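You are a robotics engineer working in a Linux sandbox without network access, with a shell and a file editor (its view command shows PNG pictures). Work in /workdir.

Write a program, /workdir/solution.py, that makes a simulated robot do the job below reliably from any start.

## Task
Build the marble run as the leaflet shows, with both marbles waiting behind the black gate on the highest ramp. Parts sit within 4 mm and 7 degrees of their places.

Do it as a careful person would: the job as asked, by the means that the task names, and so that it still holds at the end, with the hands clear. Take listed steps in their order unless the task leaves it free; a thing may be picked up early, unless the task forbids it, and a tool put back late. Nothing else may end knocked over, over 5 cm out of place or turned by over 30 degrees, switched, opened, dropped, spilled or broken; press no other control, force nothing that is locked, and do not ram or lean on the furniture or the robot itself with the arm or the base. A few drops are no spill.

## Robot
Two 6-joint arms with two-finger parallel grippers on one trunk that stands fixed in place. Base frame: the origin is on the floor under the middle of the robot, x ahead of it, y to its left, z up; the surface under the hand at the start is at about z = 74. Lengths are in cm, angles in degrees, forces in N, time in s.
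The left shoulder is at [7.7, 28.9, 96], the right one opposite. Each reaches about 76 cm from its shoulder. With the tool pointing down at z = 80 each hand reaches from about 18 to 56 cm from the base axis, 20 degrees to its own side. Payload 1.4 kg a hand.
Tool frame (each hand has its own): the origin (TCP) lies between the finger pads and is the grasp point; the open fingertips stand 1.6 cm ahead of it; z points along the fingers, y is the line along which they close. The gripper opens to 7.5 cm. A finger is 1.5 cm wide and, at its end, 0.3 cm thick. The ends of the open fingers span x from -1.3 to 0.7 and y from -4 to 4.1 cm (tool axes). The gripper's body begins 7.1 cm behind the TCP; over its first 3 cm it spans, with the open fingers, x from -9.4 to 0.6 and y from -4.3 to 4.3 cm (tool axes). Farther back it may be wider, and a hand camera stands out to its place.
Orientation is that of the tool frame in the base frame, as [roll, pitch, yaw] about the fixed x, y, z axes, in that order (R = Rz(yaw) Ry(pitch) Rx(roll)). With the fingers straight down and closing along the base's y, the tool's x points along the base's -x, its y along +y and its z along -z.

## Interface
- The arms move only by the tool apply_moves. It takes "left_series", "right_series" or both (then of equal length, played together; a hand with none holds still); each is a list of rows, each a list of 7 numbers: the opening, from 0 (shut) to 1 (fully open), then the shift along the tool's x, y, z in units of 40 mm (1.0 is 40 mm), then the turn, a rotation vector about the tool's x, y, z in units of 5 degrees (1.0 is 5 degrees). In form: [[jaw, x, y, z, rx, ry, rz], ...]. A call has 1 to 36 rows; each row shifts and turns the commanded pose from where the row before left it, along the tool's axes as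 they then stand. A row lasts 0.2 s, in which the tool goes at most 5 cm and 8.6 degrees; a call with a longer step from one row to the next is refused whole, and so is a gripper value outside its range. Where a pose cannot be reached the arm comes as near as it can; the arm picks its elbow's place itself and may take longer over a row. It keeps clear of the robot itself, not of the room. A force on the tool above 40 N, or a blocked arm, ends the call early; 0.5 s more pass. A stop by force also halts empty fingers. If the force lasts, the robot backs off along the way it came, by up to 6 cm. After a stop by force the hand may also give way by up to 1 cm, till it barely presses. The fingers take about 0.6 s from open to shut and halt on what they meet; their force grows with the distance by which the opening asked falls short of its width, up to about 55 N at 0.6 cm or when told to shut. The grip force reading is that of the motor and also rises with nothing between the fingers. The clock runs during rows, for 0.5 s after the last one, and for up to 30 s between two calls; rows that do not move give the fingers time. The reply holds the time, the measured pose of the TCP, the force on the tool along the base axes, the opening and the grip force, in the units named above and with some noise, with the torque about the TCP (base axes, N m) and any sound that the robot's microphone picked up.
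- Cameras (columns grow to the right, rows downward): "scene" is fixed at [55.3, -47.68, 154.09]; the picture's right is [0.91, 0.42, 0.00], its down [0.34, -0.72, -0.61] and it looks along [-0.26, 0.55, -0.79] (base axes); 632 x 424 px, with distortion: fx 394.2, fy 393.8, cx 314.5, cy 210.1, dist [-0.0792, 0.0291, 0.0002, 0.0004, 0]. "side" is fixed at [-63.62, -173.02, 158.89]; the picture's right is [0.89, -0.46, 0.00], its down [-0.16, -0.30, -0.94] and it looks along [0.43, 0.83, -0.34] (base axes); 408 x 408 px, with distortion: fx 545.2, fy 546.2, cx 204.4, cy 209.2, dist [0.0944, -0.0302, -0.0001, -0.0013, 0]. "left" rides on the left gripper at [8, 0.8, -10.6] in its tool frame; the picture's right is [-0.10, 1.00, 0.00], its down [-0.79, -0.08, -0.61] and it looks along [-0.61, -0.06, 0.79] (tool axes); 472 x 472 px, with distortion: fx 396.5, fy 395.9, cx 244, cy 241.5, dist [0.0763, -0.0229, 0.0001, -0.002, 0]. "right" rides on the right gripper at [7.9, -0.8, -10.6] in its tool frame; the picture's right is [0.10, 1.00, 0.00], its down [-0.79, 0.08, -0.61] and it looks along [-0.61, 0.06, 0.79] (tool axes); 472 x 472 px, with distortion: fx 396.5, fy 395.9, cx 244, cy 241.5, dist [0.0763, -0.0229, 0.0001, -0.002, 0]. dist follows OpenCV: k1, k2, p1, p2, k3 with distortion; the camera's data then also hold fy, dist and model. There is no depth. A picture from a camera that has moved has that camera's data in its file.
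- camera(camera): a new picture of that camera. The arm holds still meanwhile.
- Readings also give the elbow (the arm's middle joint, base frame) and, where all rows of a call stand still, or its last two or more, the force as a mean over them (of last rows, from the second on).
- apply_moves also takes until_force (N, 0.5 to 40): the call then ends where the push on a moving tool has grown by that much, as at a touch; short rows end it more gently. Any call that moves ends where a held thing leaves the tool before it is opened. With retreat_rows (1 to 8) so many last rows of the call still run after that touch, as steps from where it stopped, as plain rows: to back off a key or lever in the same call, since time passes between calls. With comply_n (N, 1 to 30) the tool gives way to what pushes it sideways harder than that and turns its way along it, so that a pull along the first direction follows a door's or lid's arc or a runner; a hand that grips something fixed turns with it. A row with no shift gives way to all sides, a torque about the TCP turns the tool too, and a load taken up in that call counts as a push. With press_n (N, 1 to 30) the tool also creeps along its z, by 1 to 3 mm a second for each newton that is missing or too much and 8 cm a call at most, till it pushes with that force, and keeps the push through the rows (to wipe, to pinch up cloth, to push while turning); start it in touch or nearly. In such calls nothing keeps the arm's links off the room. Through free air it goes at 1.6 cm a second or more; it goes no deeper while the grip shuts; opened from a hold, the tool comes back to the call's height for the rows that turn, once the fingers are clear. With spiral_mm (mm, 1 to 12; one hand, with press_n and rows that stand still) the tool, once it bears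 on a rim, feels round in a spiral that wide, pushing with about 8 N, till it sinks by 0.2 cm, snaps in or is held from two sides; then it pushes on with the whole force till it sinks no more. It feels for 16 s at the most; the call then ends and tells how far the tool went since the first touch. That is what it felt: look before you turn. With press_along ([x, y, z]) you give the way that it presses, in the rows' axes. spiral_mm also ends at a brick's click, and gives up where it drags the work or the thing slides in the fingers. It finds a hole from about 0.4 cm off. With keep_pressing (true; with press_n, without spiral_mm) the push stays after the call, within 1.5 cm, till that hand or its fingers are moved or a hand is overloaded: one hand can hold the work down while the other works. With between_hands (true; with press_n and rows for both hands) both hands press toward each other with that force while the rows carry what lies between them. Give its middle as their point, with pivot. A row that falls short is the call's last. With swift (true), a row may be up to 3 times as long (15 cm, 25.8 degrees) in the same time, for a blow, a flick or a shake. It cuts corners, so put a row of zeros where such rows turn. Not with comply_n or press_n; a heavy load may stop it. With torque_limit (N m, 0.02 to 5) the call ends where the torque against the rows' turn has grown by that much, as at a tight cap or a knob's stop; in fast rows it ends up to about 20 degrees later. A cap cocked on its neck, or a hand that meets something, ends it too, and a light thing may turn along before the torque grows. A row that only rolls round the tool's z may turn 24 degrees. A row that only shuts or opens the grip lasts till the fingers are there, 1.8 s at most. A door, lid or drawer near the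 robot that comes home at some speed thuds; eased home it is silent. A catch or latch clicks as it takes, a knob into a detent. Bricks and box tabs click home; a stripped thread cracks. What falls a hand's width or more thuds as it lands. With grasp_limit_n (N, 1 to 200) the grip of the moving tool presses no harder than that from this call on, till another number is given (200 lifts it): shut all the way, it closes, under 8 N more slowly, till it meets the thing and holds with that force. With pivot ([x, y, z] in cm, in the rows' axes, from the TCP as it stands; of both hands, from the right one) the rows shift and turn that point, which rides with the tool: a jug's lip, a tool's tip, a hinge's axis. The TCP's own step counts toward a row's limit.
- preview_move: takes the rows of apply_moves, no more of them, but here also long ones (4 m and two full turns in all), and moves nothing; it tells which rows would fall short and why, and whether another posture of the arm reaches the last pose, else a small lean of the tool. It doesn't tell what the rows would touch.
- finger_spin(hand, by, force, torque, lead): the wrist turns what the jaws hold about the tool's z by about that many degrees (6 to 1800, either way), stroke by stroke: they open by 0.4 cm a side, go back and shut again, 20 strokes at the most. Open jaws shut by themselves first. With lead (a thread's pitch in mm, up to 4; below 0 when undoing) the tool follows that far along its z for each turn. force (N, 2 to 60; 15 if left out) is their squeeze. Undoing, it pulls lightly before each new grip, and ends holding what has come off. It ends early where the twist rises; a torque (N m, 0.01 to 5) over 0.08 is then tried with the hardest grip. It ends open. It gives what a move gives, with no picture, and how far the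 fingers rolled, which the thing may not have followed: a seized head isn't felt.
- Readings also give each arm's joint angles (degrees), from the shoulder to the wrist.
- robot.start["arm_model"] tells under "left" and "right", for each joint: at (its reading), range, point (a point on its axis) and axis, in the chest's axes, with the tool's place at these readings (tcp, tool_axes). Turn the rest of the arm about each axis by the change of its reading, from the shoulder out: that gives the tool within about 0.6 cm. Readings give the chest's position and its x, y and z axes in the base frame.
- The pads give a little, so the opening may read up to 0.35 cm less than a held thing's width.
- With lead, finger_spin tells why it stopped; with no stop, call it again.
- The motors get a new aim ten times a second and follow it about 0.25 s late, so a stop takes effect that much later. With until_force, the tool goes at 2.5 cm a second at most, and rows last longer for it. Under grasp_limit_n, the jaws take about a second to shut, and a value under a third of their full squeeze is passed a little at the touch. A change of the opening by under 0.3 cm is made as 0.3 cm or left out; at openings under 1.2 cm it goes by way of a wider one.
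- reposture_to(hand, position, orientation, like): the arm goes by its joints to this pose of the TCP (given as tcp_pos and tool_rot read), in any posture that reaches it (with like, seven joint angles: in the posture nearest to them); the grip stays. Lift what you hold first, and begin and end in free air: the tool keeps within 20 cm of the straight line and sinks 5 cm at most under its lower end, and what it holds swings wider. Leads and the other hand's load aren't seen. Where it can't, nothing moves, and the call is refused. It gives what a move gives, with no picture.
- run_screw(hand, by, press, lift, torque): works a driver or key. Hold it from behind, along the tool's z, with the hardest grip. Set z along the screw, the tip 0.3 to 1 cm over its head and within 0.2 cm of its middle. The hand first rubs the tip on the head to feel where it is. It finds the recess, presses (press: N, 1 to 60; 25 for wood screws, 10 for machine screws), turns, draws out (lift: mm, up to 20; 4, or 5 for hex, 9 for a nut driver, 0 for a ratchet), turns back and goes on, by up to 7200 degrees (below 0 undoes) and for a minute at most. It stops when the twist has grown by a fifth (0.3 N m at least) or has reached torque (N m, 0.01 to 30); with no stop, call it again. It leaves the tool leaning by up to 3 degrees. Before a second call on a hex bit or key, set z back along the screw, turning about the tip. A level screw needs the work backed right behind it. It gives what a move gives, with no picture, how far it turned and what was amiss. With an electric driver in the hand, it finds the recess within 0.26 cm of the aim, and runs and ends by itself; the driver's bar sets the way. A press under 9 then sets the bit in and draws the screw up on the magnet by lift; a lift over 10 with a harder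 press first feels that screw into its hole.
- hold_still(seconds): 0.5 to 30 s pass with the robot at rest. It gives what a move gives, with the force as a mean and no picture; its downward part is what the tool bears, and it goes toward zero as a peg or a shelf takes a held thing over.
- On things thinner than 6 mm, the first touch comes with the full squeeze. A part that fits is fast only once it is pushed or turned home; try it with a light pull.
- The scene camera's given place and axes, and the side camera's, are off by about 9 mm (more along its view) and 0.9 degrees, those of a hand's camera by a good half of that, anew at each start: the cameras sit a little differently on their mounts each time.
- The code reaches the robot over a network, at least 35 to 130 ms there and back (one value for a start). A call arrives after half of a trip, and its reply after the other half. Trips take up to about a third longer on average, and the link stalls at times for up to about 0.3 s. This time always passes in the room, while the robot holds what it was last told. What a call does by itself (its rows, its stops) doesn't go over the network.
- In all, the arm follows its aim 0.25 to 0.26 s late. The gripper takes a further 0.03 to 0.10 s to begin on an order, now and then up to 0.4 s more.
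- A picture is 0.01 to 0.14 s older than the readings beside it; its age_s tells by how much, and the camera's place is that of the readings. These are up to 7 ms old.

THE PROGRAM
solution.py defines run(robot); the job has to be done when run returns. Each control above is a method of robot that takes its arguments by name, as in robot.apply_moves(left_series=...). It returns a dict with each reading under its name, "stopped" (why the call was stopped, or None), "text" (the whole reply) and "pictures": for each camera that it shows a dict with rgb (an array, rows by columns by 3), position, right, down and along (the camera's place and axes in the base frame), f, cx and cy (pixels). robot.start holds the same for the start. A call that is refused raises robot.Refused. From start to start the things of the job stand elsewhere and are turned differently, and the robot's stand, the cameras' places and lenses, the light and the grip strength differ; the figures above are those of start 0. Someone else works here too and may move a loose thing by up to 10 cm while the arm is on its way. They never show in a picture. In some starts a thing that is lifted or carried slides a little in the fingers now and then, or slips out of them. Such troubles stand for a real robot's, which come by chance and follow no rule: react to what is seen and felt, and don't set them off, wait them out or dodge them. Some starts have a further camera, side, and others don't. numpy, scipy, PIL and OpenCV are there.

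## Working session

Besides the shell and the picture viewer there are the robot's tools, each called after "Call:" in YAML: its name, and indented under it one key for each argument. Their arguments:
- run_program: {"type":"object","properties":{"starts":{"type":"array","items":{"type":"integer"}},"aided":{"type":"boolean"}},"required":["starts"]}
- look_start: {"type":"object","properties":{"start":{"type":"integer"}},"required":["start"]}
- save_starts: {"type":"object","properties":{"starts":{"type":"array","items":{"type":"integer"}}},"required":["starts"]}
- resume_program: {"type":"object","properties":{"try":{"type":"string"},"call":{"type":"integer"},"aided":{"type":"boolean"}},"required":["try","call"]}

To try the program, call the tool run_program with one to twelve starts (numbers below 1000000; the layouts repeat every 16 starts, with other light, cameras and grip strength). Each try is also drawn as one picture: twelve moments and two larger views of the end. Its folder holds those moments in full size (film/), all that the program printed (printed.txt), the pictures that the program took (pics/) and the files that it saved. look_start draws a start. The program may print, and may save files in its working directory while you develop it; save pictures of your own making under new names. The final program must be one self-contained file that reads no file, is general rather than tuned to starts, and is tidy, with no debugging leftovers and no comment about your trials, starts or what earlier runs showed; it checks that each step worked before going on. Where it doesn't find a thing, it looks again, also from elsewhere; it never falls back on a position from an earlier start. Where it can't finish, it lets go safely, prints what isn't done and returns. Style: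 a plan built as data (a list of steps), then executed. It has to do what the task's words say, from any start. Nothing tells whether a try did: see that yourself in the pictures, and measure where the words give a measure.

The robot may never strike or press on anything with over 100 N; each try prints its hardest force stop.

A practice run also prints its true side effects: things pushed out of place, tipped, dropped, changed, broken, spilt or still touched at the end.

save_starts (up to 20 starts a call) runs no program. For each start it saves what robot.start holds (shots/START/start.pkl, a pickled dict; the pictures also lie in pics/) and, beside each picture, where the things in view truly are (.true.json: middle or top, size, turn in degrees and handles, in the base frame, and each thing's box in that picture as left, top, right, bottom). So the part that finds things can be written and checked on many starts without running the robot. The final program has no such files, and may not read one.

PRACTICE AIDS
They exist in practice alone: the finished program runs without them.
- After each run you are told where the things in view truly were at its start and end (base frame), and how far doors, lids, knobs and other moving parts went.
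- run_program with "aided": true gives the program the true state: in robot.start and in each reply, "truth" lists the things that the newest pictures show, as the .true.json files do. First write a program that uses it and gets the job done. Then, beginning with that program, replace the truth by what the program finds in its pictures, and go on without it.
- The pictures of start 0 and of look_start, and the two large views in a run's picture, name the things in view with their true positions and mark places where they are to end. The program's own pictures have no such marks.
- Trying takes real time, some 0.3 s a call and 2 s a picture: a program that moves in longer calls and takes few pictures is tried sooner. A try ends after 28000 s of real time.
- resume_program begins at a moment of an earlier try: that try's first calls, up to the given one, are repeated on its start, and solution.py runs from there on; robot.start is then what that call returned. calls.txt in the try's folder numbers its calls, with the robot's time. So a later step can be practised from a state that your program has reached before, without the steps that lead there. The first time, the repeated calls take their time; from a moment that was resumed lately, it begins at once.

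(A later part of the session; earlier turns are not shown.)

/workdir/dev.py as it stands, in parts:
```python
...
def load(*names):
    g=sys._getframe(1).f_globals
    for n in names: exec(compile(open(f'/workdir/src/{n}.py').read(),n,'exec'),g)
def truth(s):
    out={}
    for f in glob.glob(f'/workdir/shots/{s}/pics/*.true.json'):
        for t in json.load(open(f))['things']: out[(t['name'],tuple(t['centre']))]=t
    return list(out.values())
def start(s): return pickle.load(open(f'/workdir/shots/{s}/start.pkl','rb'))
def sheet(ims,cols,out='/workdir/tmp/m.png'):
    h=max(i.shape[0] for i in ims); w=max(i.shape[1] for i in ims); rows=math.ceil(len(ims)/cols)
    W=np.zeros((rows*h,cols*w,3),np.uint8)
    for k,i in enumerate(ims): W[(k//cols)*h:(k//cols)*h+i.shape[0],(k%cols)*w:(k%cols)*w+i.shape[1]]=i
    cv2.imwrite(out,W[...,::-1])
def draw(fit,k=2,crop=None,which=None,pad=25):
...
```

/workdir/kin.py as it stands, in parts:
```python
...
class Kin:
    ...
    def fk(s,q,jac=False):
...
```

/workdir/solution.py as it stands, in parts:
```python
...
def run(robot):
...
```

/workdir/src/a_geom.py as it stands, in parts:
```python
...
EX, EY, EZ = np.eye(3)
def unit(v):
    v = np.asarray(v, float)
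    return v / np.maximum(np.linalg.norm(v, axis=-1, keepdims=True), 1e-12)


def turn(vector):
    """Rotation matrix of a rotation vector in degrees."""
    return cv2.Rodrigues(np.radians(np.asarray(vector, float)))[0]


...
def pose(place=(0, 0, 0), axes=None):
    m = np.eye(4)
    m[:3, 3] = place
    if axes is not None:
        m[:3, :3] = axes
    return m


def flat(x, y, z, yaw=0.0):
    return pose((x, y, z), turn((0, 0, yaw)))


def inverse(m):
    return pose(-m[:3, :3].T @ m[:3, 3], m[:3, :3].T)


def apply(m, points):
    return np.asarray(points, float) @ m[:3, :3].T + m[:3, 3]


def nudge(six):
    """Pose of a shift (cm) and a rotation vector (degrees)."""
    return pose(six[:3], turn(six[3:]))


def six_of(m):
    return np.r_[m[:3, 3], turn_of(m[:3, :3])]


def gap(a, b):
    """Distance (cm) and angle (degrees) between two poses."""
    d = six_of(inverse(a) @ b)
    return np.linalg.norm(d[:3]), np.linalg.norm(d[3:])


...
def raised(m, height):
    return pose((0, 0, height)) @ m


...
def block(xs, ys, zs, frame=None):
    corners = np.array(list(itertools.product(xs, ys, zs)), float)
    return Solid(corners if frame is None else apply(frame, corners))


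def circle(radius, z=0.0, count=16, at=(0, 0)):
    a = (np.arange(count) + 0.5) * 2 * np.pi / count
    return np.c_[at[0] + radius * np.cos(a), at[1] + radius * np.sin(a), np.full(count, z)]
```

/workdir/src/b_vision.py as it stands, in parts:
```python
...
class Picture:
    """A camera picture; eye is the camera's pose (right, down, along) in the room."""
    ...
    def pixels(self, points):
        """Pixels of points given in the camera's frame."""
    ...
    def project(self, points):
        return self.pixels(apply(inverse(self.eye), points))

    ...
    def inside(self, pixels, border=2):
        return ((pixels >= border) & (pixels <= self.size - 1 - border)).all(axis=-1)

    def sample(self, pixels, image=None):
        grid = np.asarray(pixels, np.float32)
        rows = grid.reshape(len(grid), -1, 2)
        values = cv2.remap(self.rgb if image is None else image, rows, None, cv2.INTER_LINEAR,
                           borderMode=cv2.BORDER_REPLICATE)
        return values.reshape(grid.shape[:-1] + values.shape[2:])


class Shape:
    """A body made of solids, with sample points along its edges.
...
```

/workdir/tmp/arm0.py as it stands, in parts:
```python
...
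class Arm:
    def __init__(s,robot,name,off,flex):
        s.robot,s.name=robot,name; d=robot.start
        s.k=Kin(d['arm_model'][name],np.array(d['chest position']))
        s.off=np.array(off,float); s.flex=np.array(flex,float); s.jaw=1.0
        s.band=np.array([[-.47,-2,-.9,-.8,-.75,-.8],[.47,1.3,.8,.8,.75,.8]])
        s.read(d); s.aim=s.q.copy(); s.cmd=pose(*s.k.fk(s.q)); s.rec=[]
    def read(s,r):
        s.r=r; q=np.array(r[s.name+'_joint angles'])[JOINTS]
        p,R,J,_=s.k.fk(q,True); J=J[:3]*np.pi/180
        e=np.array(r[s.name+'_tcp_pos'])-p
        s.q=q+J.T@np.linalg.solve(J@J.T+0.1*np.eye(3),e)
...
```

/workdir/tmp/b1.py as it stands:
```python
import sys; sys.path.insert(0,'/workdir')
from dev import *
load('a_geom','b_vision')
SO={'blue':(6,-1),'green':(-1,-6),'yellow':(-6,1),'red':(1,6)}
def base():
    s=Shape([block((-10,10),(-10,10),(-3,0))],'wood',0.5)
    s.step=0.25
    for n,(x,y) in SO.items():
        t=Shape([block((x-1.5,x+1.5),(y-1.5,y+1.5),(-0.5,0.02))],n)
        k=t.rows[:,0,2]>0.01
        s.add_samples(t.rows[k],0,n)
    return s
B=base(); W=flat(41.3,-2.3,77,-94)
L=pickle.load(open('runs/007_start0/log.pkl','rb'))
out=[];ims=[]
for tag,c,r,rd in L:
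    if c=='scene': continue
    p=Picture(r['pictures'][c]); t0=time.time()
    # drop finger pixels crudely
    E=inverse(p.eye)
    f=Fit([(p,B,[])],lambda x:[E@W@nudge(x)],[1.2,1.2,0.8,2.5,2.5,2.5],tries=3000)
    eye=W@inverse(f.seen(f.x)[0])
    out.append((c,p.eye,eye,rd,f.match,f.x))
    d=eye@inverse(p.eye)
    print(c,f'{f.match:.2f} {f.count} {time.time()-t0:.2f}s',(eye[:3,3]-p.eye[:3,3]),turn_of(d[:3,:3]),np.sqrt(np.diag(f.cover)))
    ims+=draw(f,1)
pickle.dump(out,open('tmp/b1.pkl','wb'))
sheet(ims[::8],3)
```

View /workdir/tmp/m.png

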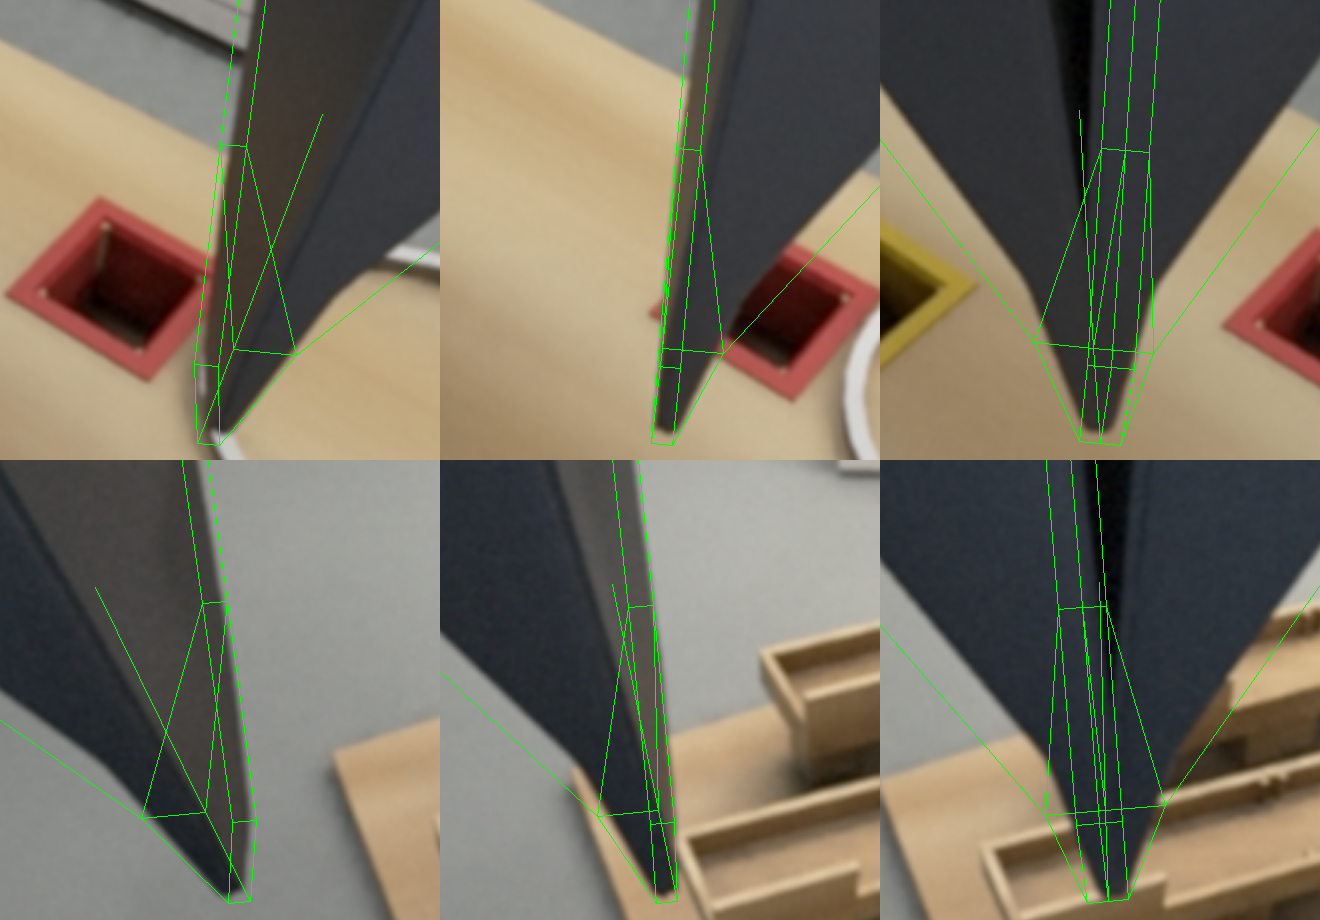

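```bash
cd /workdir && cat > tmp/g3.py <<'E'
import sys; sys.path.insert(0,'/workdir')
from dev import *
load('a_geom','b_vision'); exec(open('tmp/shapefit.py').read())
L=pickle.load(open('runs/008_start0/log.pkl','rb'))
def tool(rd,h): return pose(rd[h+'_tcp_pos'],Rotation.from_euler('xyz',rd[h+'_tool_rot'],degrees=True).as_matrix())
NOM={'right':[7.91,-0.84,-10.69,-30.59,-27.76,80.99],'left':[8.0,0.71,-10.62,-28.53,-31.3,91.72]}
MN={'right':[-.42,-.11,-.28,-.03,-.46,-.22],'left':[-.19,.38,-.25,-.36,.32,.49]}
CAM={h:nudge(np.array(NOM[h]))@nudge(np.array(MN[h])) for h in NOM}
P=dict(zt=1.5,xa=0.5,xb=-0.55,t0=0.2,zk=-1.3,xak=0.6,xbk=-3.05,tk=0.7,zb=-4.0,xab=0.7,xbb=-5.3,tb=1.9,yb=0.05,y0=0.0,yk=0.02,zm=0.3,xbm=-1.7,ym=0.)
def lines(p,w):
    out=[]
    for s in (1,-1):
        f=lambda x,y,z:(x,s*(w/2+p['y0']+y),z)
        out+=[(f(p['xa'],p['t0'],p['zt']),f(p['xak'],p['tk'],p['zk']),s),(f(p['xak'],p['tk'],p['zk']),f(p['xab'],p['tb'],p['zb']),s),
              (f(p['xb'],0,p['zt']),f(p['xbm'],p['ym'],p['zm']),-s),(f(p['xbm'],p['ym'],p['zm']),f(p['xbb'],p['yb'],p['zb']),-s),
              (f(p['xa'],0,p['zt']),f(p['xa'],p['t0'],p['zt']),0)]
    return out
N=[10,10,5,12,1]*2
def samples(p,w):
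    pts=[];tan=[];out=[]
    for (a,b,s),n in zip(lines(p,w),N):
        a=np.array(a);b=np.array(b); t=(np.arange(n)+0.7)/(n+0.4) if n>1 else np.array([.5])
        pts+=list(a+np.outer(t,b-a)); tan+=[unit(b-a)]*n; out+=[(0,s,0) if s else (0,0,1)]*n
    return np.array(pts),np.array(tan),np.array(out,float)
groups=[]
for h in ('right','left'):
    groups.append([CAM[h],[(Picture(d),arms[c][3]) for tag,c,d,arms,_ in L[:12] if c==h and arms[c][3]>2],nudge(np.array(NOM[h])),h])
noms={'left':[],'right':[]}
for s in list(range(1,21))+[28,29,30,46,62,78]:
    d=start(s)
    for h in ('right','left'):
        p=Picture(d['pictures'][h]); M=inverse(tool(d,h))@p.eye; noms[h].append(six_of(M)); groups.append([M.copy(),[(p,7.5)],M,h])
for h in noms: print(h,np.mean(noms[h],0),np.std(noms[h],0))
def find(p,w,M,reach,P):
    pts,tan,out=samples(P,w); E=inverse(M)
    u=p.pixels(apply(E,pts)); run=unit(p.pixels(apply(E,pts+0.01*tan))-u); n=run[:,::-1]*(1,-1)
    n*=np.sign((n*(p.pixels(apply(E,pts+0.01*out))-u)).sum(1,keepdims=True))
    st=np.arange(-reach-1,reach+2); c=p.sample(u[:,None]+st[:,None]*n[:,None]).mean(2)
    g=(c[:,2:]-c[:,:-2])/2
    dark=np.minimum.accumulate(c[:,::-1],1)[:,::-1]
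    g=g*(c[:,:-2]<70); k=np.clip(g.argmax(1),1,g.shape[1]-2); r=np.arange(len(k))
    g=(c[:,2:]-c[:,:-2])/2
    off=k-reach+0.5*(g[r,k+1]-g[r,k-1])/(2*g[r,k]-g[r,k+1]-g[r,k-1]+1e-6)
    ok=(g[r,k]>5)&p.inside(u,5)&(np.abs(off)<reach)
    return ok,u+off[:,None]*n,n
free=['xa','xb','t0','zk','xak','tk','xab','xbb','tb','yb','zm','xbm','ym','zt']
P0=dict(P)
for rd,reach in enumerate((30,20,10,6,4,3,3)):
    data=[[(p,w,*find(p,w,g[0],reach,P)) for p,w in g[1]] for g in groups]
    def gres(Q,M,nom,dat):
        E=inverse(M); r=[(((p.pixels(apply(E,samples(Q,w)[0]))-px)*n).sum(1))[ok] for p,w,ok,px,n in dat]
        return np.concatenate(r),six_of(inverse(nom)@M)/[.3,.3,.3,.35,.35,.35]*0.5
    sc=max(0.5,reach/6)
    rob=lambda r:np.sign(r)*sc*np.sqrt(np.log1p((r/sc)**2))
    def res(x):
        Q=dict(P); Q.update({k:P[k]+x[i] for i,k in enumerate(free)}); out=[]
        for n,(g,dat) in enumerate(zip(groups,data)):
            r,pr=gres(Q,g[0]@nudge(x[len(free)+6*n:][:6]),g[2],dat); out+=[rob(r),pr]
        return out+[np.array([(Q[k]-P0[k])/(0.3 if rd>1 else 0.01) for k in free])]
    x=np.zeros(len(free)+6*len(groups)); sizes=[len(r) for r in res(x)]; ends=np.cumsum([0]+sizes)
    S=np.zeros((ends[-1],len(x)),bool); S[:,:len(free)]=1
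    for n in range(len(groups)): S[ends[2*n]:ends[2*n+2],len(free)+6*n:len(free)+6*n+6]=1
    s=optimize.least_squares(lambda x:np.concatenate(res(x)),x,jac_sparsity=S,max_nfev=8,x_scale='jac')
    for i,k in enumerate(free): P[k]+=s.x[i]
    for n,g in enumerate(groups): g[0]=g[0]@nudge(s.x[len(free)+6*n:][:6])
    print({k:round(float(P[k]),3) for k in free},np.median(np.abs(s.fun)))
D=np.array([six_of(inverse(g[2])@g[0]) for g in groups]); print(D[:2],D.mean(0),D.std(0))
ims=[]
for g in groups[:2]+groups[2::11][:4]:
    p,w=g[1][0]; p.eye=g[0]; k=3
    im=cv2.resize(np.clip(p.rgb**0.7*5.3,0,255).astype(np.uint8),None,fx=k,fy=k,interpolation=cv2.INTER_CUBIC)
    for u in (p.project(samples(P,w)[0])+0.5)*k-0.5: cv2.circle(im,tuple(np.rint(u).astype(int)),1,(0,255,0),-1)
    im=im[::-1,::-1]
    u=(471-p.project(np.array([0,w/2*(1 if g[3]=='left' else -1),0.])))*k; x=int(u[0]); y=int(u[1])
    ims.append(np.ascontiguousarray(im[y-330:y+130,max(x-220,0):x+220]))
sheet(ims,3)
E
time python tmp/g3.py
```

```text
left [  7.9    0.77 -10.61 -28.46 -31.38  91.75] [0.06 0.09 0.04 0.06 0.07 0.04]
right [  7.99  -0.76 -10.7  -30.58 -27.73  81.09] [0.05 0.07 0.02 0.06 0.05 0.05]
{'xa': 0.516, 'xb': -0.557, 't0': 0.231, 'zk': -1.281, 'xak': 0.617, 'tk': 0.722, 'xab': 0.672, 'xbb': -5.238, 'tb': 1.866, 'yb': 0.099, 'zm': 0.285, 'xbm': -1.688, 'ym': 0.01, 'zt': 1.503} 2.1216346942105684
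{'xa': 0.528, 'xb': -0.562, 't0': 0.257, 'zk': -1.29, 'xak': 0.621, 'tk': 0.728, 'xab': 0.643, 'xbb': -5.229, 'tb': 1.833, 'yb': 0.155, 'zm': 0.301, 'xbm': -1.701, 'ym': 0.008, 'zt': 1.504} 0.8035166099639597
{'xa': 0.536, 'xb': -0.574, 't0': 0.273, 'zk': -1.289, 'xak': 0.615, 'tk': 0.721, 'xab': 0.642, 'xbb': -5.251, 'tb': 1.827, 'yb': 0.184, 'zm': 0.283, 'xbm': -1.723, 'ym': 0.006, 'zt': 1.501} 0.2643332690630528
{'xa': 0.547, 'xb': -0.539, 't0': 0.277, 'zk': -1.259, 'xak': 0.606, 'tk': 0.724, 'xab': 0.641, 'xbb': -5.379, 'tb': 1.837, 'yb': 0.218, 'zm': 0.194, 'xbm': -1.758, 'ym': 0.003, 'zt': 1.511} 0.14604651253644765
{'xa': 0.558, 'xb': -0.542, 't0': 0.275, 'zk': -1.228, 'xak': 0.597, 'tk': 0.731, 'xab': 0.624, 'xbb': -5.438, 'tb': 1.863, 'yb': 0.234, 'zm': 0.163, 'xbm': -1.772, 'ym': 0.002, 'zt': 1.511} 0.09966082537094575
{'xa': 0.57, 'xb': -0.551, 't0': 0.27, 'zk': -1.202, 'xak': 0.587, 'tk': 0.737, 'xab': 0.597, 'xbb': -5.479, 'tb': 1.899, 'yb': 0.243, 'zm': 0.15, 'xbm': -1.775, 'ym': 0.001, 'zt': 1.503} 0.07758640305471548
{'xa': 0.57, 'xb': -0.547, 't0': 0.271, 'zk': -1.198, 'xak': 0.585, 'tk': 0.739, 'xab': 0.595, 'xbb': -5.502, 'tb': 1.903, 'yb': 0.248, 'zm': 0.141, 'xbm': -1.775, 'ym': -0.001, 'zt': 1.508} 0.07543945945358993
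[[-0.48 -0.22  0.1   0.27 -0.23 -0.15]
 [-0.1   0.32  0.18 -0.01  0.28  0.02]] [-0.02 -0.02 -0.02  0.    0.09  0.02] [0.31 0.24 0.61 0.3  0.25 0.3 ]
real	0m28.494s
user	0m27.940s
sys	0m0.532s
```

View /workdir/tmp/m.png

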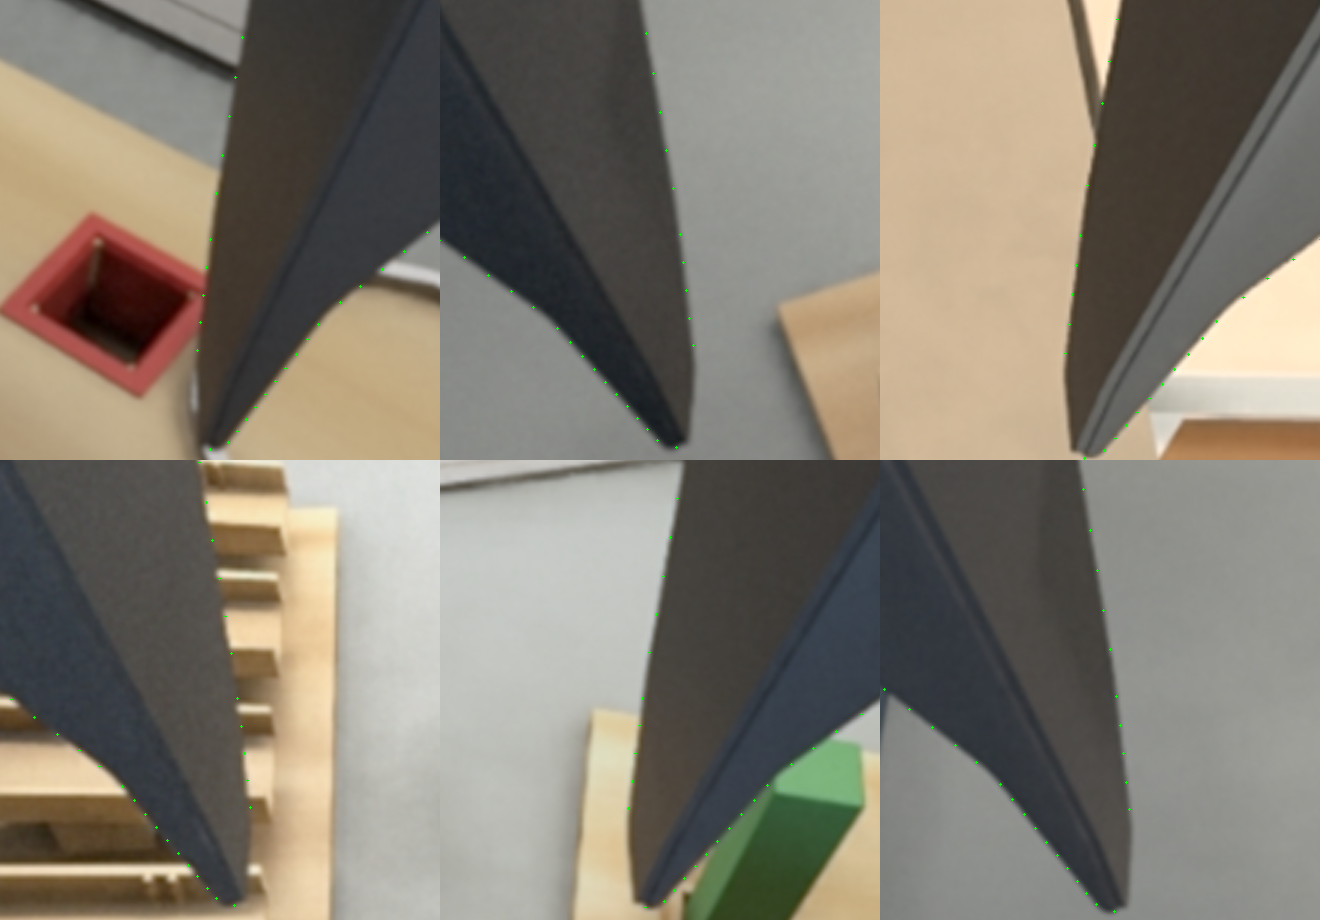

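```bash
cd /workdir
cat > tmp/h1.py <<'E'
import sys; sys.path.insert(0,'/workdir')
from dev import *
load('a_geom','b_vision')
exec(open('tmp/b1.py').read().split("B=base()")[0].split("load('a_geom','b_vision')")[1])
L=pickle.load(open('runs/006_start0/log.pkl','rb'))
B=base(); W=flat(41.3,-2.3,77,-94)
def ortho(p,F,xs,ys,z,k=30,grid=1):
    X,Y=np.meshgrid(np.arange(xs[0],xs[1],1/k),np.arange(ys[1],ys[0],-1/k))
    P=apply(F,np.stack([X,Y,np.full_like(X,z)],-1))
    im=np.clip(p.sample(p.project(P))**0.8*3.1,0,255).astype(np.uint8)
    for x in range(xs[0],xs[1],grid): im[:,(x-xs[0])*k][::4]=(0,255,0)
    for y in range(ys[1],ys[0],-grid): im[(ys[1]-y)*k][::4]=(0,255,0)
    return im
ims=[]
for i in (10,11,12):
    p=Picture(L[i][2]['pictures']['right']); p.eye[:3,:3]=turn((0,-4,0))@p.eye[:3,:3]
    E=inverse(p.eye)@W
    f=Fit([(p,B,[])],lambda x:[E@nudge(x)],[1.2,1.2,0.8,2.5,2.5,2.5],tries=4000); print(f.match,f.x)
    p.eye=inverse(f.seen(f.x)[0]); print(p.eye[:3,3])
    if i!=11: ims.append(ortho(p,np.eye(4),(-2,11),(-3,11),0.3,k=40))
    if i==11: ims2=[ortho(p,np.eye(4),(4,8),(-3,1),0,k=110)]
    if i==12: ims2+=[ortho(p,np.eye(4),(-1,3),(4,8),0,k=110)]
sheet(ims+ims2,2)
E
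python tmp/h1.py
```

```text
0.6094169451172804 [-0.13  1.36  0.53  1.18 -0.01 -0.12]
[  1.92 -12.51  23.78]
0.4821986269646947 [-0.1   0.79  0.41  0.91 -0.39  0.07]
[ 4.77 -9.57 16.06]
0.5900383039222056 [-0.26  0.68  0.31  0.46  0.36  0.21]
[ 8.38 -2.29 16.21]
```

View /workdir/tmp/m.png

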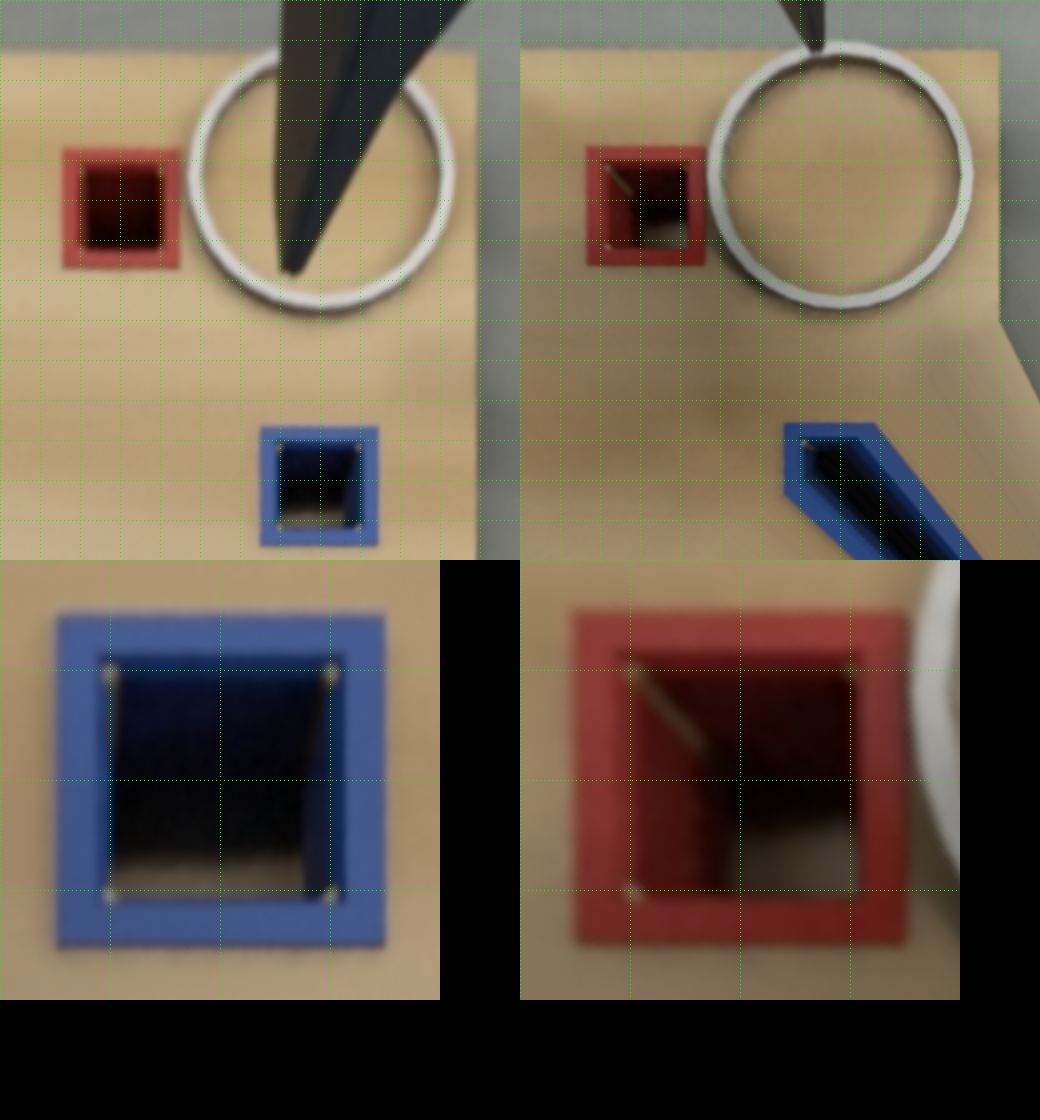

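```bash
cd /workdir && python - <<'E'
from dev import *
for t in sorted(truth(0),key=lambda t:t['name']): print({k:v for k,v in t.items() if k!='box'})
E
cat > tmp/h2.py <<'E'
exec(open('/workdir/tmp/h1.py').read().split("ims=[]")[0])
T={t['name']:t for t in truth(0)}
t=T['post board']; W=flat(t['centre'][0],t['centre'][1],74.9,t['yaw'] if 'yaw' in t else t['turn'])
B=Shape([block((-8,8),(-14,14),(-0.9,0))],'wood',0.5)
ims=[];eyes={}
for i in (13,14,15,16,17):
    p=Picture(L[i][2]['pictures']['right']); p.eye[:3,:3]=turn((0,-4,0))@p.eye[:3,:3]
    E=inverse(p.eye)@W
    f=Fit([(p,B,[])],lambda x:[E@nudge(x)],[1.2,1.2,0.8,2.5,2.5,2.5],tries=4000); print(f.match,f.x,np.sqrt(np.diag(f.cover)))
    ims+=draw(f,1)
    p.eye=inverse(f.seen(f.x)[0]); print(p.eye[:3,3]); eyes[i]=p.eye
    if i==16: big=ortho(p,np.eye(4),(-9,9),(-15,15),0,k=26)
pickle.dump(eyes,open('tmp/h2.pkl','wb'))
sheet(ims,3)
E
python tmp/h2.py
```

```text
{'name': 'blue post', 'centre': [35.7, -30.2, 77.8], 'size': [2.0, 2.0, 5.8], 'yaw': 119.0, 'tilt': 0, 'foot_top_z': [74.9, 80.7]}
{'name': 'catch cup', 'centre': [31.9, -22.5, 76.3], 'size': [5.9, 5.9, 2.8], 'yaw': -93.0, 'tilt': 0, 'foot_top_z': [74.9, 77.7]}
{'name': 'glass marble', 'centre': [21.9, -11.6, 75.2], 'size': [2.5, 2.5, 2.5], 'yaw': 93.0, 'tilt': 0, 'foot_top_z': [74.0, 76.5]}
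{'name': 'glass marble', 'centre': [24.3, -28.1, 76.3], 'size': [2.5, 2.5, 2.5], 'yaw': -93.0, 'tilt': 0, 'foot_top_z': [75.0, 77.5]}
{'name': 'green post', 'centre': [39.4, -22.4, 79.6], 'size': [2.0, 2.0, 9.4], 'yaw': -93.0, 'tilt': 0, 'foot_top_z': [74.9, 84.3]}
{'name': 'marble run base', 'centre': [41.3, -2.3, 75.5], 'size': [20.0, 20.0, 3.0], 'yaw': -94.0, 'tilt': 0, 'foot_top_z': [74.0, 77.0]}
{'name': 'marble run leaflet', 'centre': [66.9, 4.3, 87.3], 'size': [42.0, 19.3, 26.5], 'yaw': -95.0, 'tilt': 0, 'foot_top_z': [74.0, 100.5]}
{'name': 'post board', 'centre': [34.2, -26.2, 75.1], 'size': [16.0, 28.0, 2.3], 'yaw': -93.0, 'tilt': 0, 'foot_top_z': [74.0, 76.3]}
{'name': 'ramp board', 'centre': [32.3, 25.3, 75.6], 'size': [16.0, 27.0, 3.2], 'yaw': -71.0, 'tilt': 0, 'foot_top_z': [74.0, 77.2]}
{'name': 'red post', 'centre': [45.4, -22.8, 83.2], 'size': [2.0, 2.0, 16.6], 'yaw': -93.0, 'tilt': 0, 'foot_top_z': [74.9, 91.5]}
{'name': 'start gate', 'centre': [31.5, -30.5, 76.7], 'size': [0.4, 3.1, 3.7], 'yaw': -93.0, 'tilt': 0, 'foot_top_z': [74.9, 78.6]}
{'name': 'wooden ramp', 'centre': [24.0, 22.4, 78.4], 'size': [12.6, 3.8, 6.5], 'yaw': -71.0, 'tilt': 0, 'foot_top_z': [75.2, 81.7]}
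{'name': 'wooden ramp', 'centre': [30.1, 24.5, 78.4], 'size': [12.6, 3.8, 6.5], 'yaw': -71.0, 'tilt': 0, 'foot_top_z': [75.2, 81.7]}
{'name': 'wooden ramp', 'centre': [36.1, 26.6, 78.4], 'size': [12.6, 3.8, 6.5], 'yaw': -71.0, 'tilt': 0, 'foot_top_z': [75.2, 81.7]}
{'name': 'wooden ramp', 'centre': [43.7, 23.7, 78.1], 'size': [12.6, 3.8, 6.5], 'yaw': -68.0, 'tilt': 0, 'foot_top_z': [74.9, 81.4]}
{'name': 'yellow post', 'centre': [45.0, -30.3, 81.4], 'size': [2.0, 2.0, 13.0], 'yaw': -93.0, 'tilt': 0, 'foot_top_z': [74.9, 87.9]}
0.4152441275206827 [ 2.08  1.02  0.88  1.14  0.82 -8.35] [0.07 0.16 0.09 0.31 1.15 0.14]
[  4.28 -10.82  18.2 ]
0.42002056137438365 [ 1.81 -0.1   0.69  4.7  -0.91 -6.15] [0.57 0.76 0.63 1.83 2.41 1.34]
[-5.2  -3.1  18.45]
0.6211775107340128 [ 1.84 -0.69 -0.44 -2.45 -0.56 -7.38] [0.13 0.87 0.65 2.12 0.76 0.52]
[ -3.3  -11.69  18.86]
0.8021205785142572 [ 1.84  1.32  0.73  1.37  1.53 -8.22] [0.03 0.08 0.05 0.45 0.52 0.13]
[  1.45 -10.67  30.91]
0.33308422674790755 [ 2.18  1.13  1.17  1.    1.18 -8.12] [0.05 0.02 0.06 0.43 0.75 0.18]
[ -0.12 -19.28  18.7 ]
```

```bash
cd /workdir && python - <<'E'
from dev import *
for s in range(16):
    T=truth(s); o=[]
    for n in ('marble run base','post board','ramp board','marble run leaflet'):
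        t=[t for t in T if t['name']==n]
        o.append('%s'%(np.r_[t[0]['centre'][:2],t[0]['yaw']] if t else None))
    print(s,*o)
ims=[]
for s in (0,3,14,12):
    d=start(s); ims.append(d['pictures']['scene']['rgb'])
sheet(ims,2)
E
```

```text
0 [ 41.3  -2.3 -94. ] [ 34.2 -26.2 -93. ] [ 32.3  25.3 -71. ] [ 66.9   4.3 -95. ]
1 [38.  2. 46.] [ 38.1 -24.4 -91. ] [ 41.2  27.8 -90. ] [  72.4    7.3 -105. ]
2 [ 44.   4. 153.] [ 43.6 -25.4 -90. ] [ 43.2  29.  -93. ] None
3 [55.9  5.6 66. ] [ 49.  -25.4 -89. ] [ 47.1  30.4 -88. ] None
4 [ 42.1  -7.  -71. ] [ 37.7 -36.2 -91. ] [  40.9   21.3 -101. ] [ 72.3 -13.2 -77. ]
5 [34.1  2.8 60. ] [  34.   -24.4 -102. ] [ 33.2  28.7 -83. ] None
6 [  41.9   -6.1 -143. ] [ 44.5 -35.  -90. ] [ 45.2  21.5 -90. ] None
7 [ 37.7  -8.2 -23. ] [ 33.8 -35.3 -77. ] [ 31.3  18.  -92. ] [ 68.3 -11.7 -90. ]
8 [ 41.9   6.5 164. ] [ 44.5 -25.  -90. ] [ 43.2  29.1 -91. ] None
9 [ 36.2   4.3 -38. ] [  33.6  -25.6 -100. ] [ 35.1  30.7 -87. ] [ 70.1   1.3 -78. ]
10 [ 36.5  -6.6 151. ] [ 34.5 -35.  -90. ] [ 35.9  21.5 -94. ] [  68.2   -8.1 -101. ]
11 [  42.7   -5.1 -109. ] [ 38.  -34.1 -92. ] [ 36.1  19.1 -99. ] [ 70.4 -11.5 -86. ]
12 [  36.3   -6.2 -168. ] [ 34.7 -29.2 -96. ] [ 32.7  20.2 -68. ] [ 68.  -6. -73.]
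13 [ 39.9  -3.1 -92. ] [ 38.6 -35.9 -90. ] [ 37.7  21.  -93. ] [ 73.2  -8.7 -78. ]
14 [ 47.4   8.7 -37. ] [  43.6  -19.7 -101. ] [ 44.6  36.2 -85. ] None
15 [ 46.5  -4.5 -81. ] [ 45.2 -31.2 -92. ] [ 42.4  22.7 -77. ] [ 72.1   2.1 -88. ]
```

View /workdir/tmp/m.png

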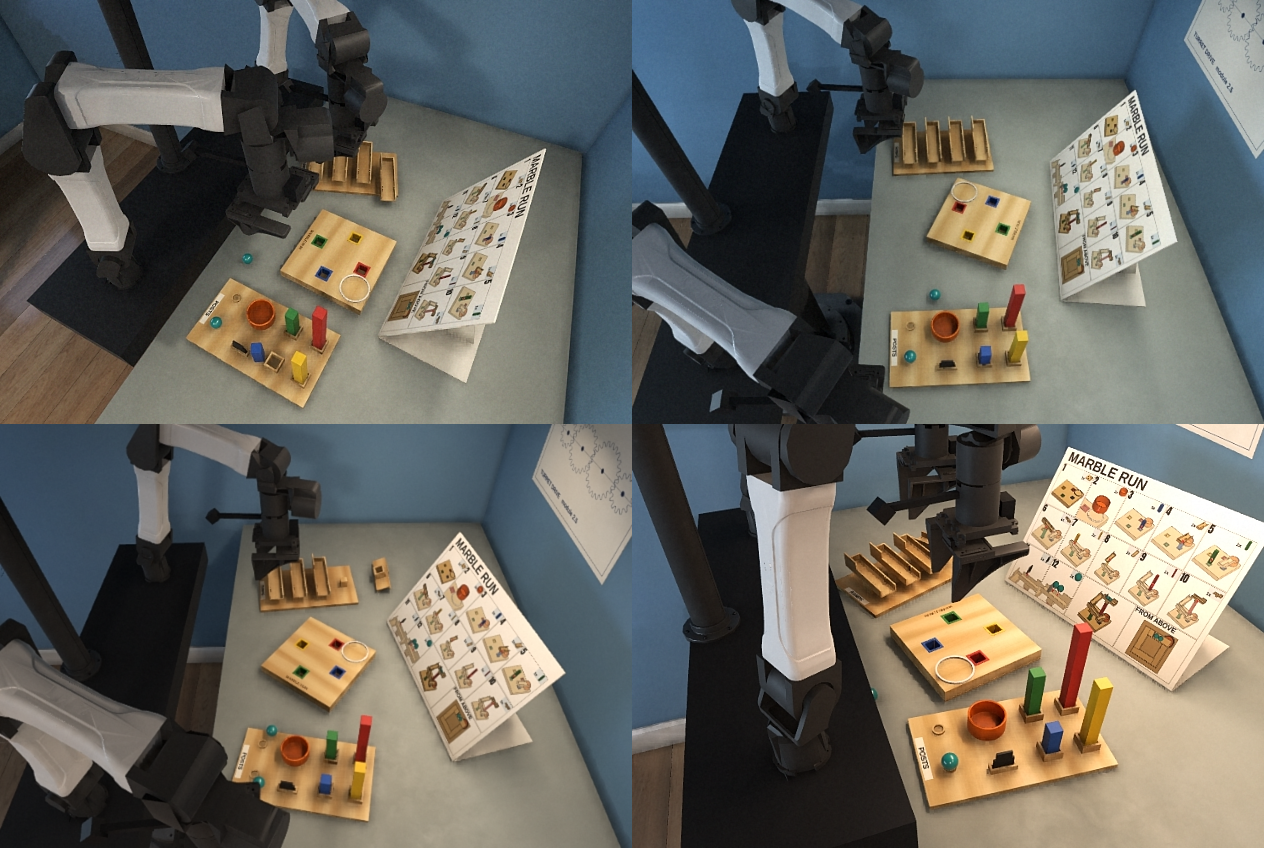

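```bash
cd /workdir
cat > src/d_chain.py <<'E'
# ---------------------------------------------------------------- kinematics

JOINTS = [0, 1, 3, 4, 5, 6]               # the six readings that belong to real joints
DOWN = np.diag([-1.0, 1.0, -1.0])


def about(axis, degrees):
    """Rotation matrices about one of the three axes."""
    angle = np.radians(degrees)
    i, j = (axis + 1) % 3, (axis + 2) % 3
    m = np.zeros(np.shape(angle) + (3, 3))
    m[..., axis, axis] = 1
    m[..., i, i] = m[..., j, j] = np.cos(angle)
    m[..., j, i] = np.sin(angle)
    m[..., i, j] = -np.sin(angle)
    return m


class Chain:
    """An arm's geometry: a turning foot, three parallel joints, and a wrist that swings and rolls."""

    def __init__(self, model, chest):
        point = np.array(model['point'])[JOINTS] + chest
        at = np.array(model['at'])[JOINTS]
        self.limits = np.array(model['range'])[JOINTS].T
        self.hand = model['axis'][0][2]
        self.foot = np.r_[point[0, :2], point[1, 2]]
        heading = about(2, self.hand * at[0])
        upper, fore, wrist = np.diff(point[1:5], axis=0) @ heading
        down = about(1, at[1:4].sum())[:, 2]
        self.offset = (point[1] - point[0]) @ heading[:, 0]
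        self.lengths = np.linalg.norm(upper), np.linalg.norm(fore), wrist @ down
        self.kink = math.degrees(math.atan2(fore[0], fore[2])) - at[1] - at[2]
        self.tip = np.zeros(3)
        bare = self.tool(at)
        self.tip = (model['tcp'] + np.asarray(chest) - bare[:3, 3]) @ bare[:3, :3]

    def links(self, q):
        """For joint angles: shoulder, elbow, wrist, hand pivot; the joints' axes; the tool's pose."""
        q = np.asarray(q, float)
        heading = about(2, self.hand * q[..., 0])
        pitches = np.cumsum(q[..., 1:4], axis=-1) + (0, self.kink, 0)
        points = [self.foot + self.offset * heading[..., 0]]
        for i, length in enumerate(self.lengths):
            frame = heading @ about(1, pitches[..., i])
            points.append(points[-1] + length * frame[..., 2])
        axes = frame @ about(0, self.hand * (q[..., 4] - 90)) @ about(2, self.hand * q[..., 5])
        tool = np.zeros(q.shape[:-1] + (4, 4))
        tool[..., :3, :3], tool[..., :3, 3], tool[..., 3, 3] = axes, points[-1] + axes @ self.tip, 1
        pins = [self.hand * heading[..., 2], *[heading[..., 1]] * 3,
                self.hand * frame[..., 0], self.hand * axes[..., 2]]
        return np.stack(points, axis=-2), np.stack(pins, axis=-2), tool

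    def tool(self, q):
        return self.links(q)[2]

    def slopes(self, q, point):
        """Shift (cm) and turn (degrees) of a point on the hand for one degree of each joint."""
        points, pins, _ = self.links(q)
        centres = np.r_[[self.foot], points, points[-1:]]
        return np.r_[np.radians(np.cross(pins, point - centres)).T, pins.T]

    def torques(self, q):
        """Roughly what the arm's own weight puts on each joint, in N m."""
        points, pins, tool = self.links(q)
        palm = tool[..., :3, 3] + tool[..., :3, :3] @ (-4, 0, -9)
        shoulder, elbow, wrist, pivot = np.moveaxis(points, -2, 0)
        masses = [(1, 1.0, (shoulder + elbow) / 2), (2, 1.0, (elbow + wrist) / 2),
                  (3, 0.8, pivot), (5, 0.7, palm)]
        out = np.zeros(np.shape(q))
        for joint, centre in enumerate([shoulder, elbow, wrist, pivot, pivot], 1):
            lever = sum(kg * (place - centre) for last, kg, place in masses if last >= joint)
            out[..., joint] = 0.0981 * (pins[..., joint, :] * np.cross(lever, -EZ)).sum(axis=-1)
        return out

    def solve(self, tool):
        """Joint angles for tool poses, elbow up, and how many degrees they are from any limit."""
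        upper, fore, wrist = self.lengths
        pivot = tool[..., :3, 3] - tool[..., :3, :3] @ self.tip - self.foot
        heading = np.degrees(np.arctan2(pivot[..., 1], pivot[..., 0]))
        m = about(2, -heading) @ tool[..., :3, :3]
        pitch = np.arctan2(m[..., 0, 2], m[..., 2, 2]) % (2 * np.pi)
        out = np.hypot(pivot[..., 0], pivot[..., 1]) - self.offset - wrist * np.sin(pitch)
        up = pivot[..., 2] - wrist * np.cos(pitch)
        stretch = (out ** 2 + up ** 2 - upper ** 2 - fore ** 2) / (2 * upper * fore)
        bend = np.arccos(np.clip(stretch, -1, 1))
        lean = np.arctan2(out, up) - np.arctan2(fore * np.sin(bend), upper + fore * np.cos(bend))
        lean, bend, pitch = np.degrees([lean, bend, pitch])
        elbow = bend - self.kink
        q = np.stack([self.hand * heading, lean, elbow, pitch - lean - elbow,
                      90 - self.hand * np.degrees(np.arcsin(np.clip(m[..., 1, 2], -1, 1))),
                      self.hand * np.degrees(np.arctan2(m[..., 1, 0], m[..., 1, 1]))], axis=-1)
        room = np.minimum(q - self.limits[0], self.limits[1] - q).min(axis=-1)
        return q, np.minimum(room, (bend - 12) / 2)
E
cat > tmp/k2.py <<'E'
import sys; sys.path.insert(0,'/workdir')
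from dev import *
from kin import Kin
load('a_geom','d_chain')
d=start(0); C={}
for h in ('left','right'):
    c=C[h]=Chain(d['arm_model'][h],d['chest position']); k=Kin(d['arm_model'][h],np.array(d['chest position']))
    print(c.foot,c.offset,c.lengths,c.kink,c.tip)
    q=np.array([20,40,70,30,60,50.]); T=c.tool(q); print(gap(T,pose(*k.fk(q))),c.solve(T),c.torques(q))
def hand(yaw,pitch): return pose((0,0,0),turn((0,0,yaw))@turn((0,-pitch,0))@DOWN)
SO={'blue':(6,-1,90,5.8),'green':(-1,-6,0,9.4),'yellow':(-6,1,-90,13),'red':(1,6,180,16.6)}
def best(h,Ws,yaws,pick=None,lift=2.5,tmax=70):
    out=[]
    for tilt in sorted(range(-tmax,tmax+1,5),key=abs):
        for yw in yaws:
            G=hand(yw,tilt)
            ok=any(C[h].solve(np.array([W@G,raised(W@G,lift)]))[1].min()>6 for W in Ws)
            if ok and pick is not None: ok=any(C[h].solve(np.array([P@G,raised(P@G,4)]))[1].min()>6 for P in pick)
            if ok: return tilt
    return None
for s in range(16):
    T=truth(s); B=[t for t in T if t['name']=='marble run base'][0]; W=flat(*B['centre'][:2],77,B['yaw'])
    R=[flat(*t['centre'][:2],78.5,t['yaw']) for t in T if t['name']=='wooden ramp' and t['tilt']<20]
    g=lambda n:[t for t in T if t['name']==n]
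    row=[]
    for n,(x,y,yw,L) in SO.items():
        top=L-2.4
        P=g(n+' post')[0]; P=flat(*P['centre'][:2],74.9+L-.7,P['yaw'])
        a=best('right',[W@flat(x,y,top-.7,k*90) for k in range(4)],(0,90,180,270),[P],3.2)
        Wr=W@flat(x,y,top+1.1,yw)
        row.append(f"{n[0]}: p{a} L{[best('left',[Wr],(0,180),[r],3) for r in R]} R{best('right',[Wr],(0,180),None,3)}".replace('None','-').replace(', ',','))
    Wg=Wr@flat(2.84,0,2.5); P=g('start gate'); P=[flat(*P[0]['centre'][:2],78.6,P[0]['yaw'])] if P else None
    row.append(f"gate {best('right',[Wg,Wg@flat(0,0,0,180)],(90,270),P,2)}/{best('right',[Wg,Wg@flat(0,0,0,180)],(0,180),P,2)}")
    print(s,*row,sep=' | ')
E
python tmp/k2.py
```

```text
[ 5.99 30.   95.98] 1.9971971094876644 (np.float64(26.40206431323126), np.float64(25.216910992427284), np.float64(7.399311437310812)) -13.763873239848223 [ 4.4  -0.01 16.63]
(np.float64(0.006869697011783141), np.float64(0.005941967023585843)) (array([20., 40., 70., 30., 60., 50.]), np.float64(22.11806338007589)) [ 0.   10.88  5.89  0.97  0.21 -0.02]
[  5.99 -30.    95.98] 1.9994493999123133 (np.float64(26.399181805502984), np.float64(25.225308719617296), np.float64(7.395922059314737)) -13.754977950195453 [ 4.4  -0.01 16.63]
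(np.float64(0.004171232843289872), np.float64(0.005080574255503824)) (array([20., 40., 70., 30., 60., 50.]), np.float64(22.122511024902284)) [ 0.   10.88  5.89  0.97  0.21 -0.02]
0 | b: p0 L[15,15,15,15] R0 | g: p0 L[0,0,0,0] R0 | y: p15 L[-,-,5,-] R20 | r: p15 L[-,-,-,-] R20 | gate 25/30
1 | b: p15 L[0,0,0,0] R- | g: p0 L[0,0,0,0] R0 | y: p0 L[0,0,0,0] R0 | r: p10 L[0,0,0,0] R15 | gate None/10
2 | b: p0 L[0,0,0,0] R10 | g: p30 L[5,5,5,5] R- | y: p20 L[-,-,-,-] R25 | r: p20 L[10,10,10,10] R-5 | gate 15/-10
3 | b: p55 L[25,25,25,-] R- | g: p50 L[-,-,-,-] R50 | y: p30 L[30,30,30,-] R45 | r: p40 L[-,-,-,-] R45 | gate None/40
4 | b: p0 L[-45,-45,-45,-45] R0 | g: p0 L[10,10,10,10] R0 | y: p0 L[-10,-10,-10,-10] R5 | r: p15 L[35,35,-,35] R- | gate 20/-45
5 | b: p0 L[0,0,0,0] R0 | g: p0 L[0,0,0,0] R0 | y: p0 L[0,0,0,0] R0 | r: p0 L[0,0,0,0] R10 | gate 0/5
6 | b: p0 L[10,10,10,10] R0 | g: p0 L[0,0,0,0] R0 | y: p15 L[-,25,25,-] R- | r: p20 L[-,-,-,-] R10 | gate None/15
7 | b: p0 L[-20,-20,-20,-20] R0 | g: p0 L[20,20,20,20] R0 | y: p0 L[0,0,0,0] R0 | r: p5 L[-,-,15,15] R-10 | gate 10/0
8 | b: p0 L[0,0,0,0] R10 | g: p30 L[0,0,0,0] R-35 | y: p25 L[-5,-5,-5,-5] R25 | r: p20 L[10,10,10,10] R-15 | gate 15/20
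9 | b: p0 L[0,0,0,0] R0 | g: p0 L[0,0,0,0] R0 | y: p0 L[0,0,0,0] R10 | r: p25 L[5,5,5,5] R- | gate 25/None
10 | b: p0 L[0,0,0,0] R0 | g: p0 L[5,5,5,5] R0 | y: p0 L[-35,-35,-35,-35] R0 | r: p0 L[20,20,20,20] R0 | gate 0/0
11 | b: p0 L[20,20,20,20] R0 | g: p0 L[0,0,0,0] R0 | y: p15 L[15,15,15,15] R20 | r: p15 L[-60,-60,-,-] R15 | gate 25/25
12 | b: p0 L[0,0,0,-5] R0 | g: p0 L[-20,-20,-20,0] R0 | y: p0 L[-,-,-,20] R0 | r: p0 L[-,-35,-25,-25] R0 | gate 0/5
13 | b: p0 L[15,15,15,15] R0 | g: p0 L[0,0,0,0] R0 | y: p10 L[5,5,5,5] R10 | r: p15 L[-,-,-,35] R20 | gate 25/25
14 | b: p25 L[-,-,-] R30 | g: p0 L[0,0,0] R-5 | y: p30 L[0,0,0] R30 | r: p45 L[20,20,20] R- | gate 50/None
15 | b: p0 L[40,40,40,40] R0 | g: p0 L[10,10,10,10] R0 | y: p20 L[-,-,-,15] R20 | r: p25 L[-,-,-,-] R-40 | gate 35/-45
```

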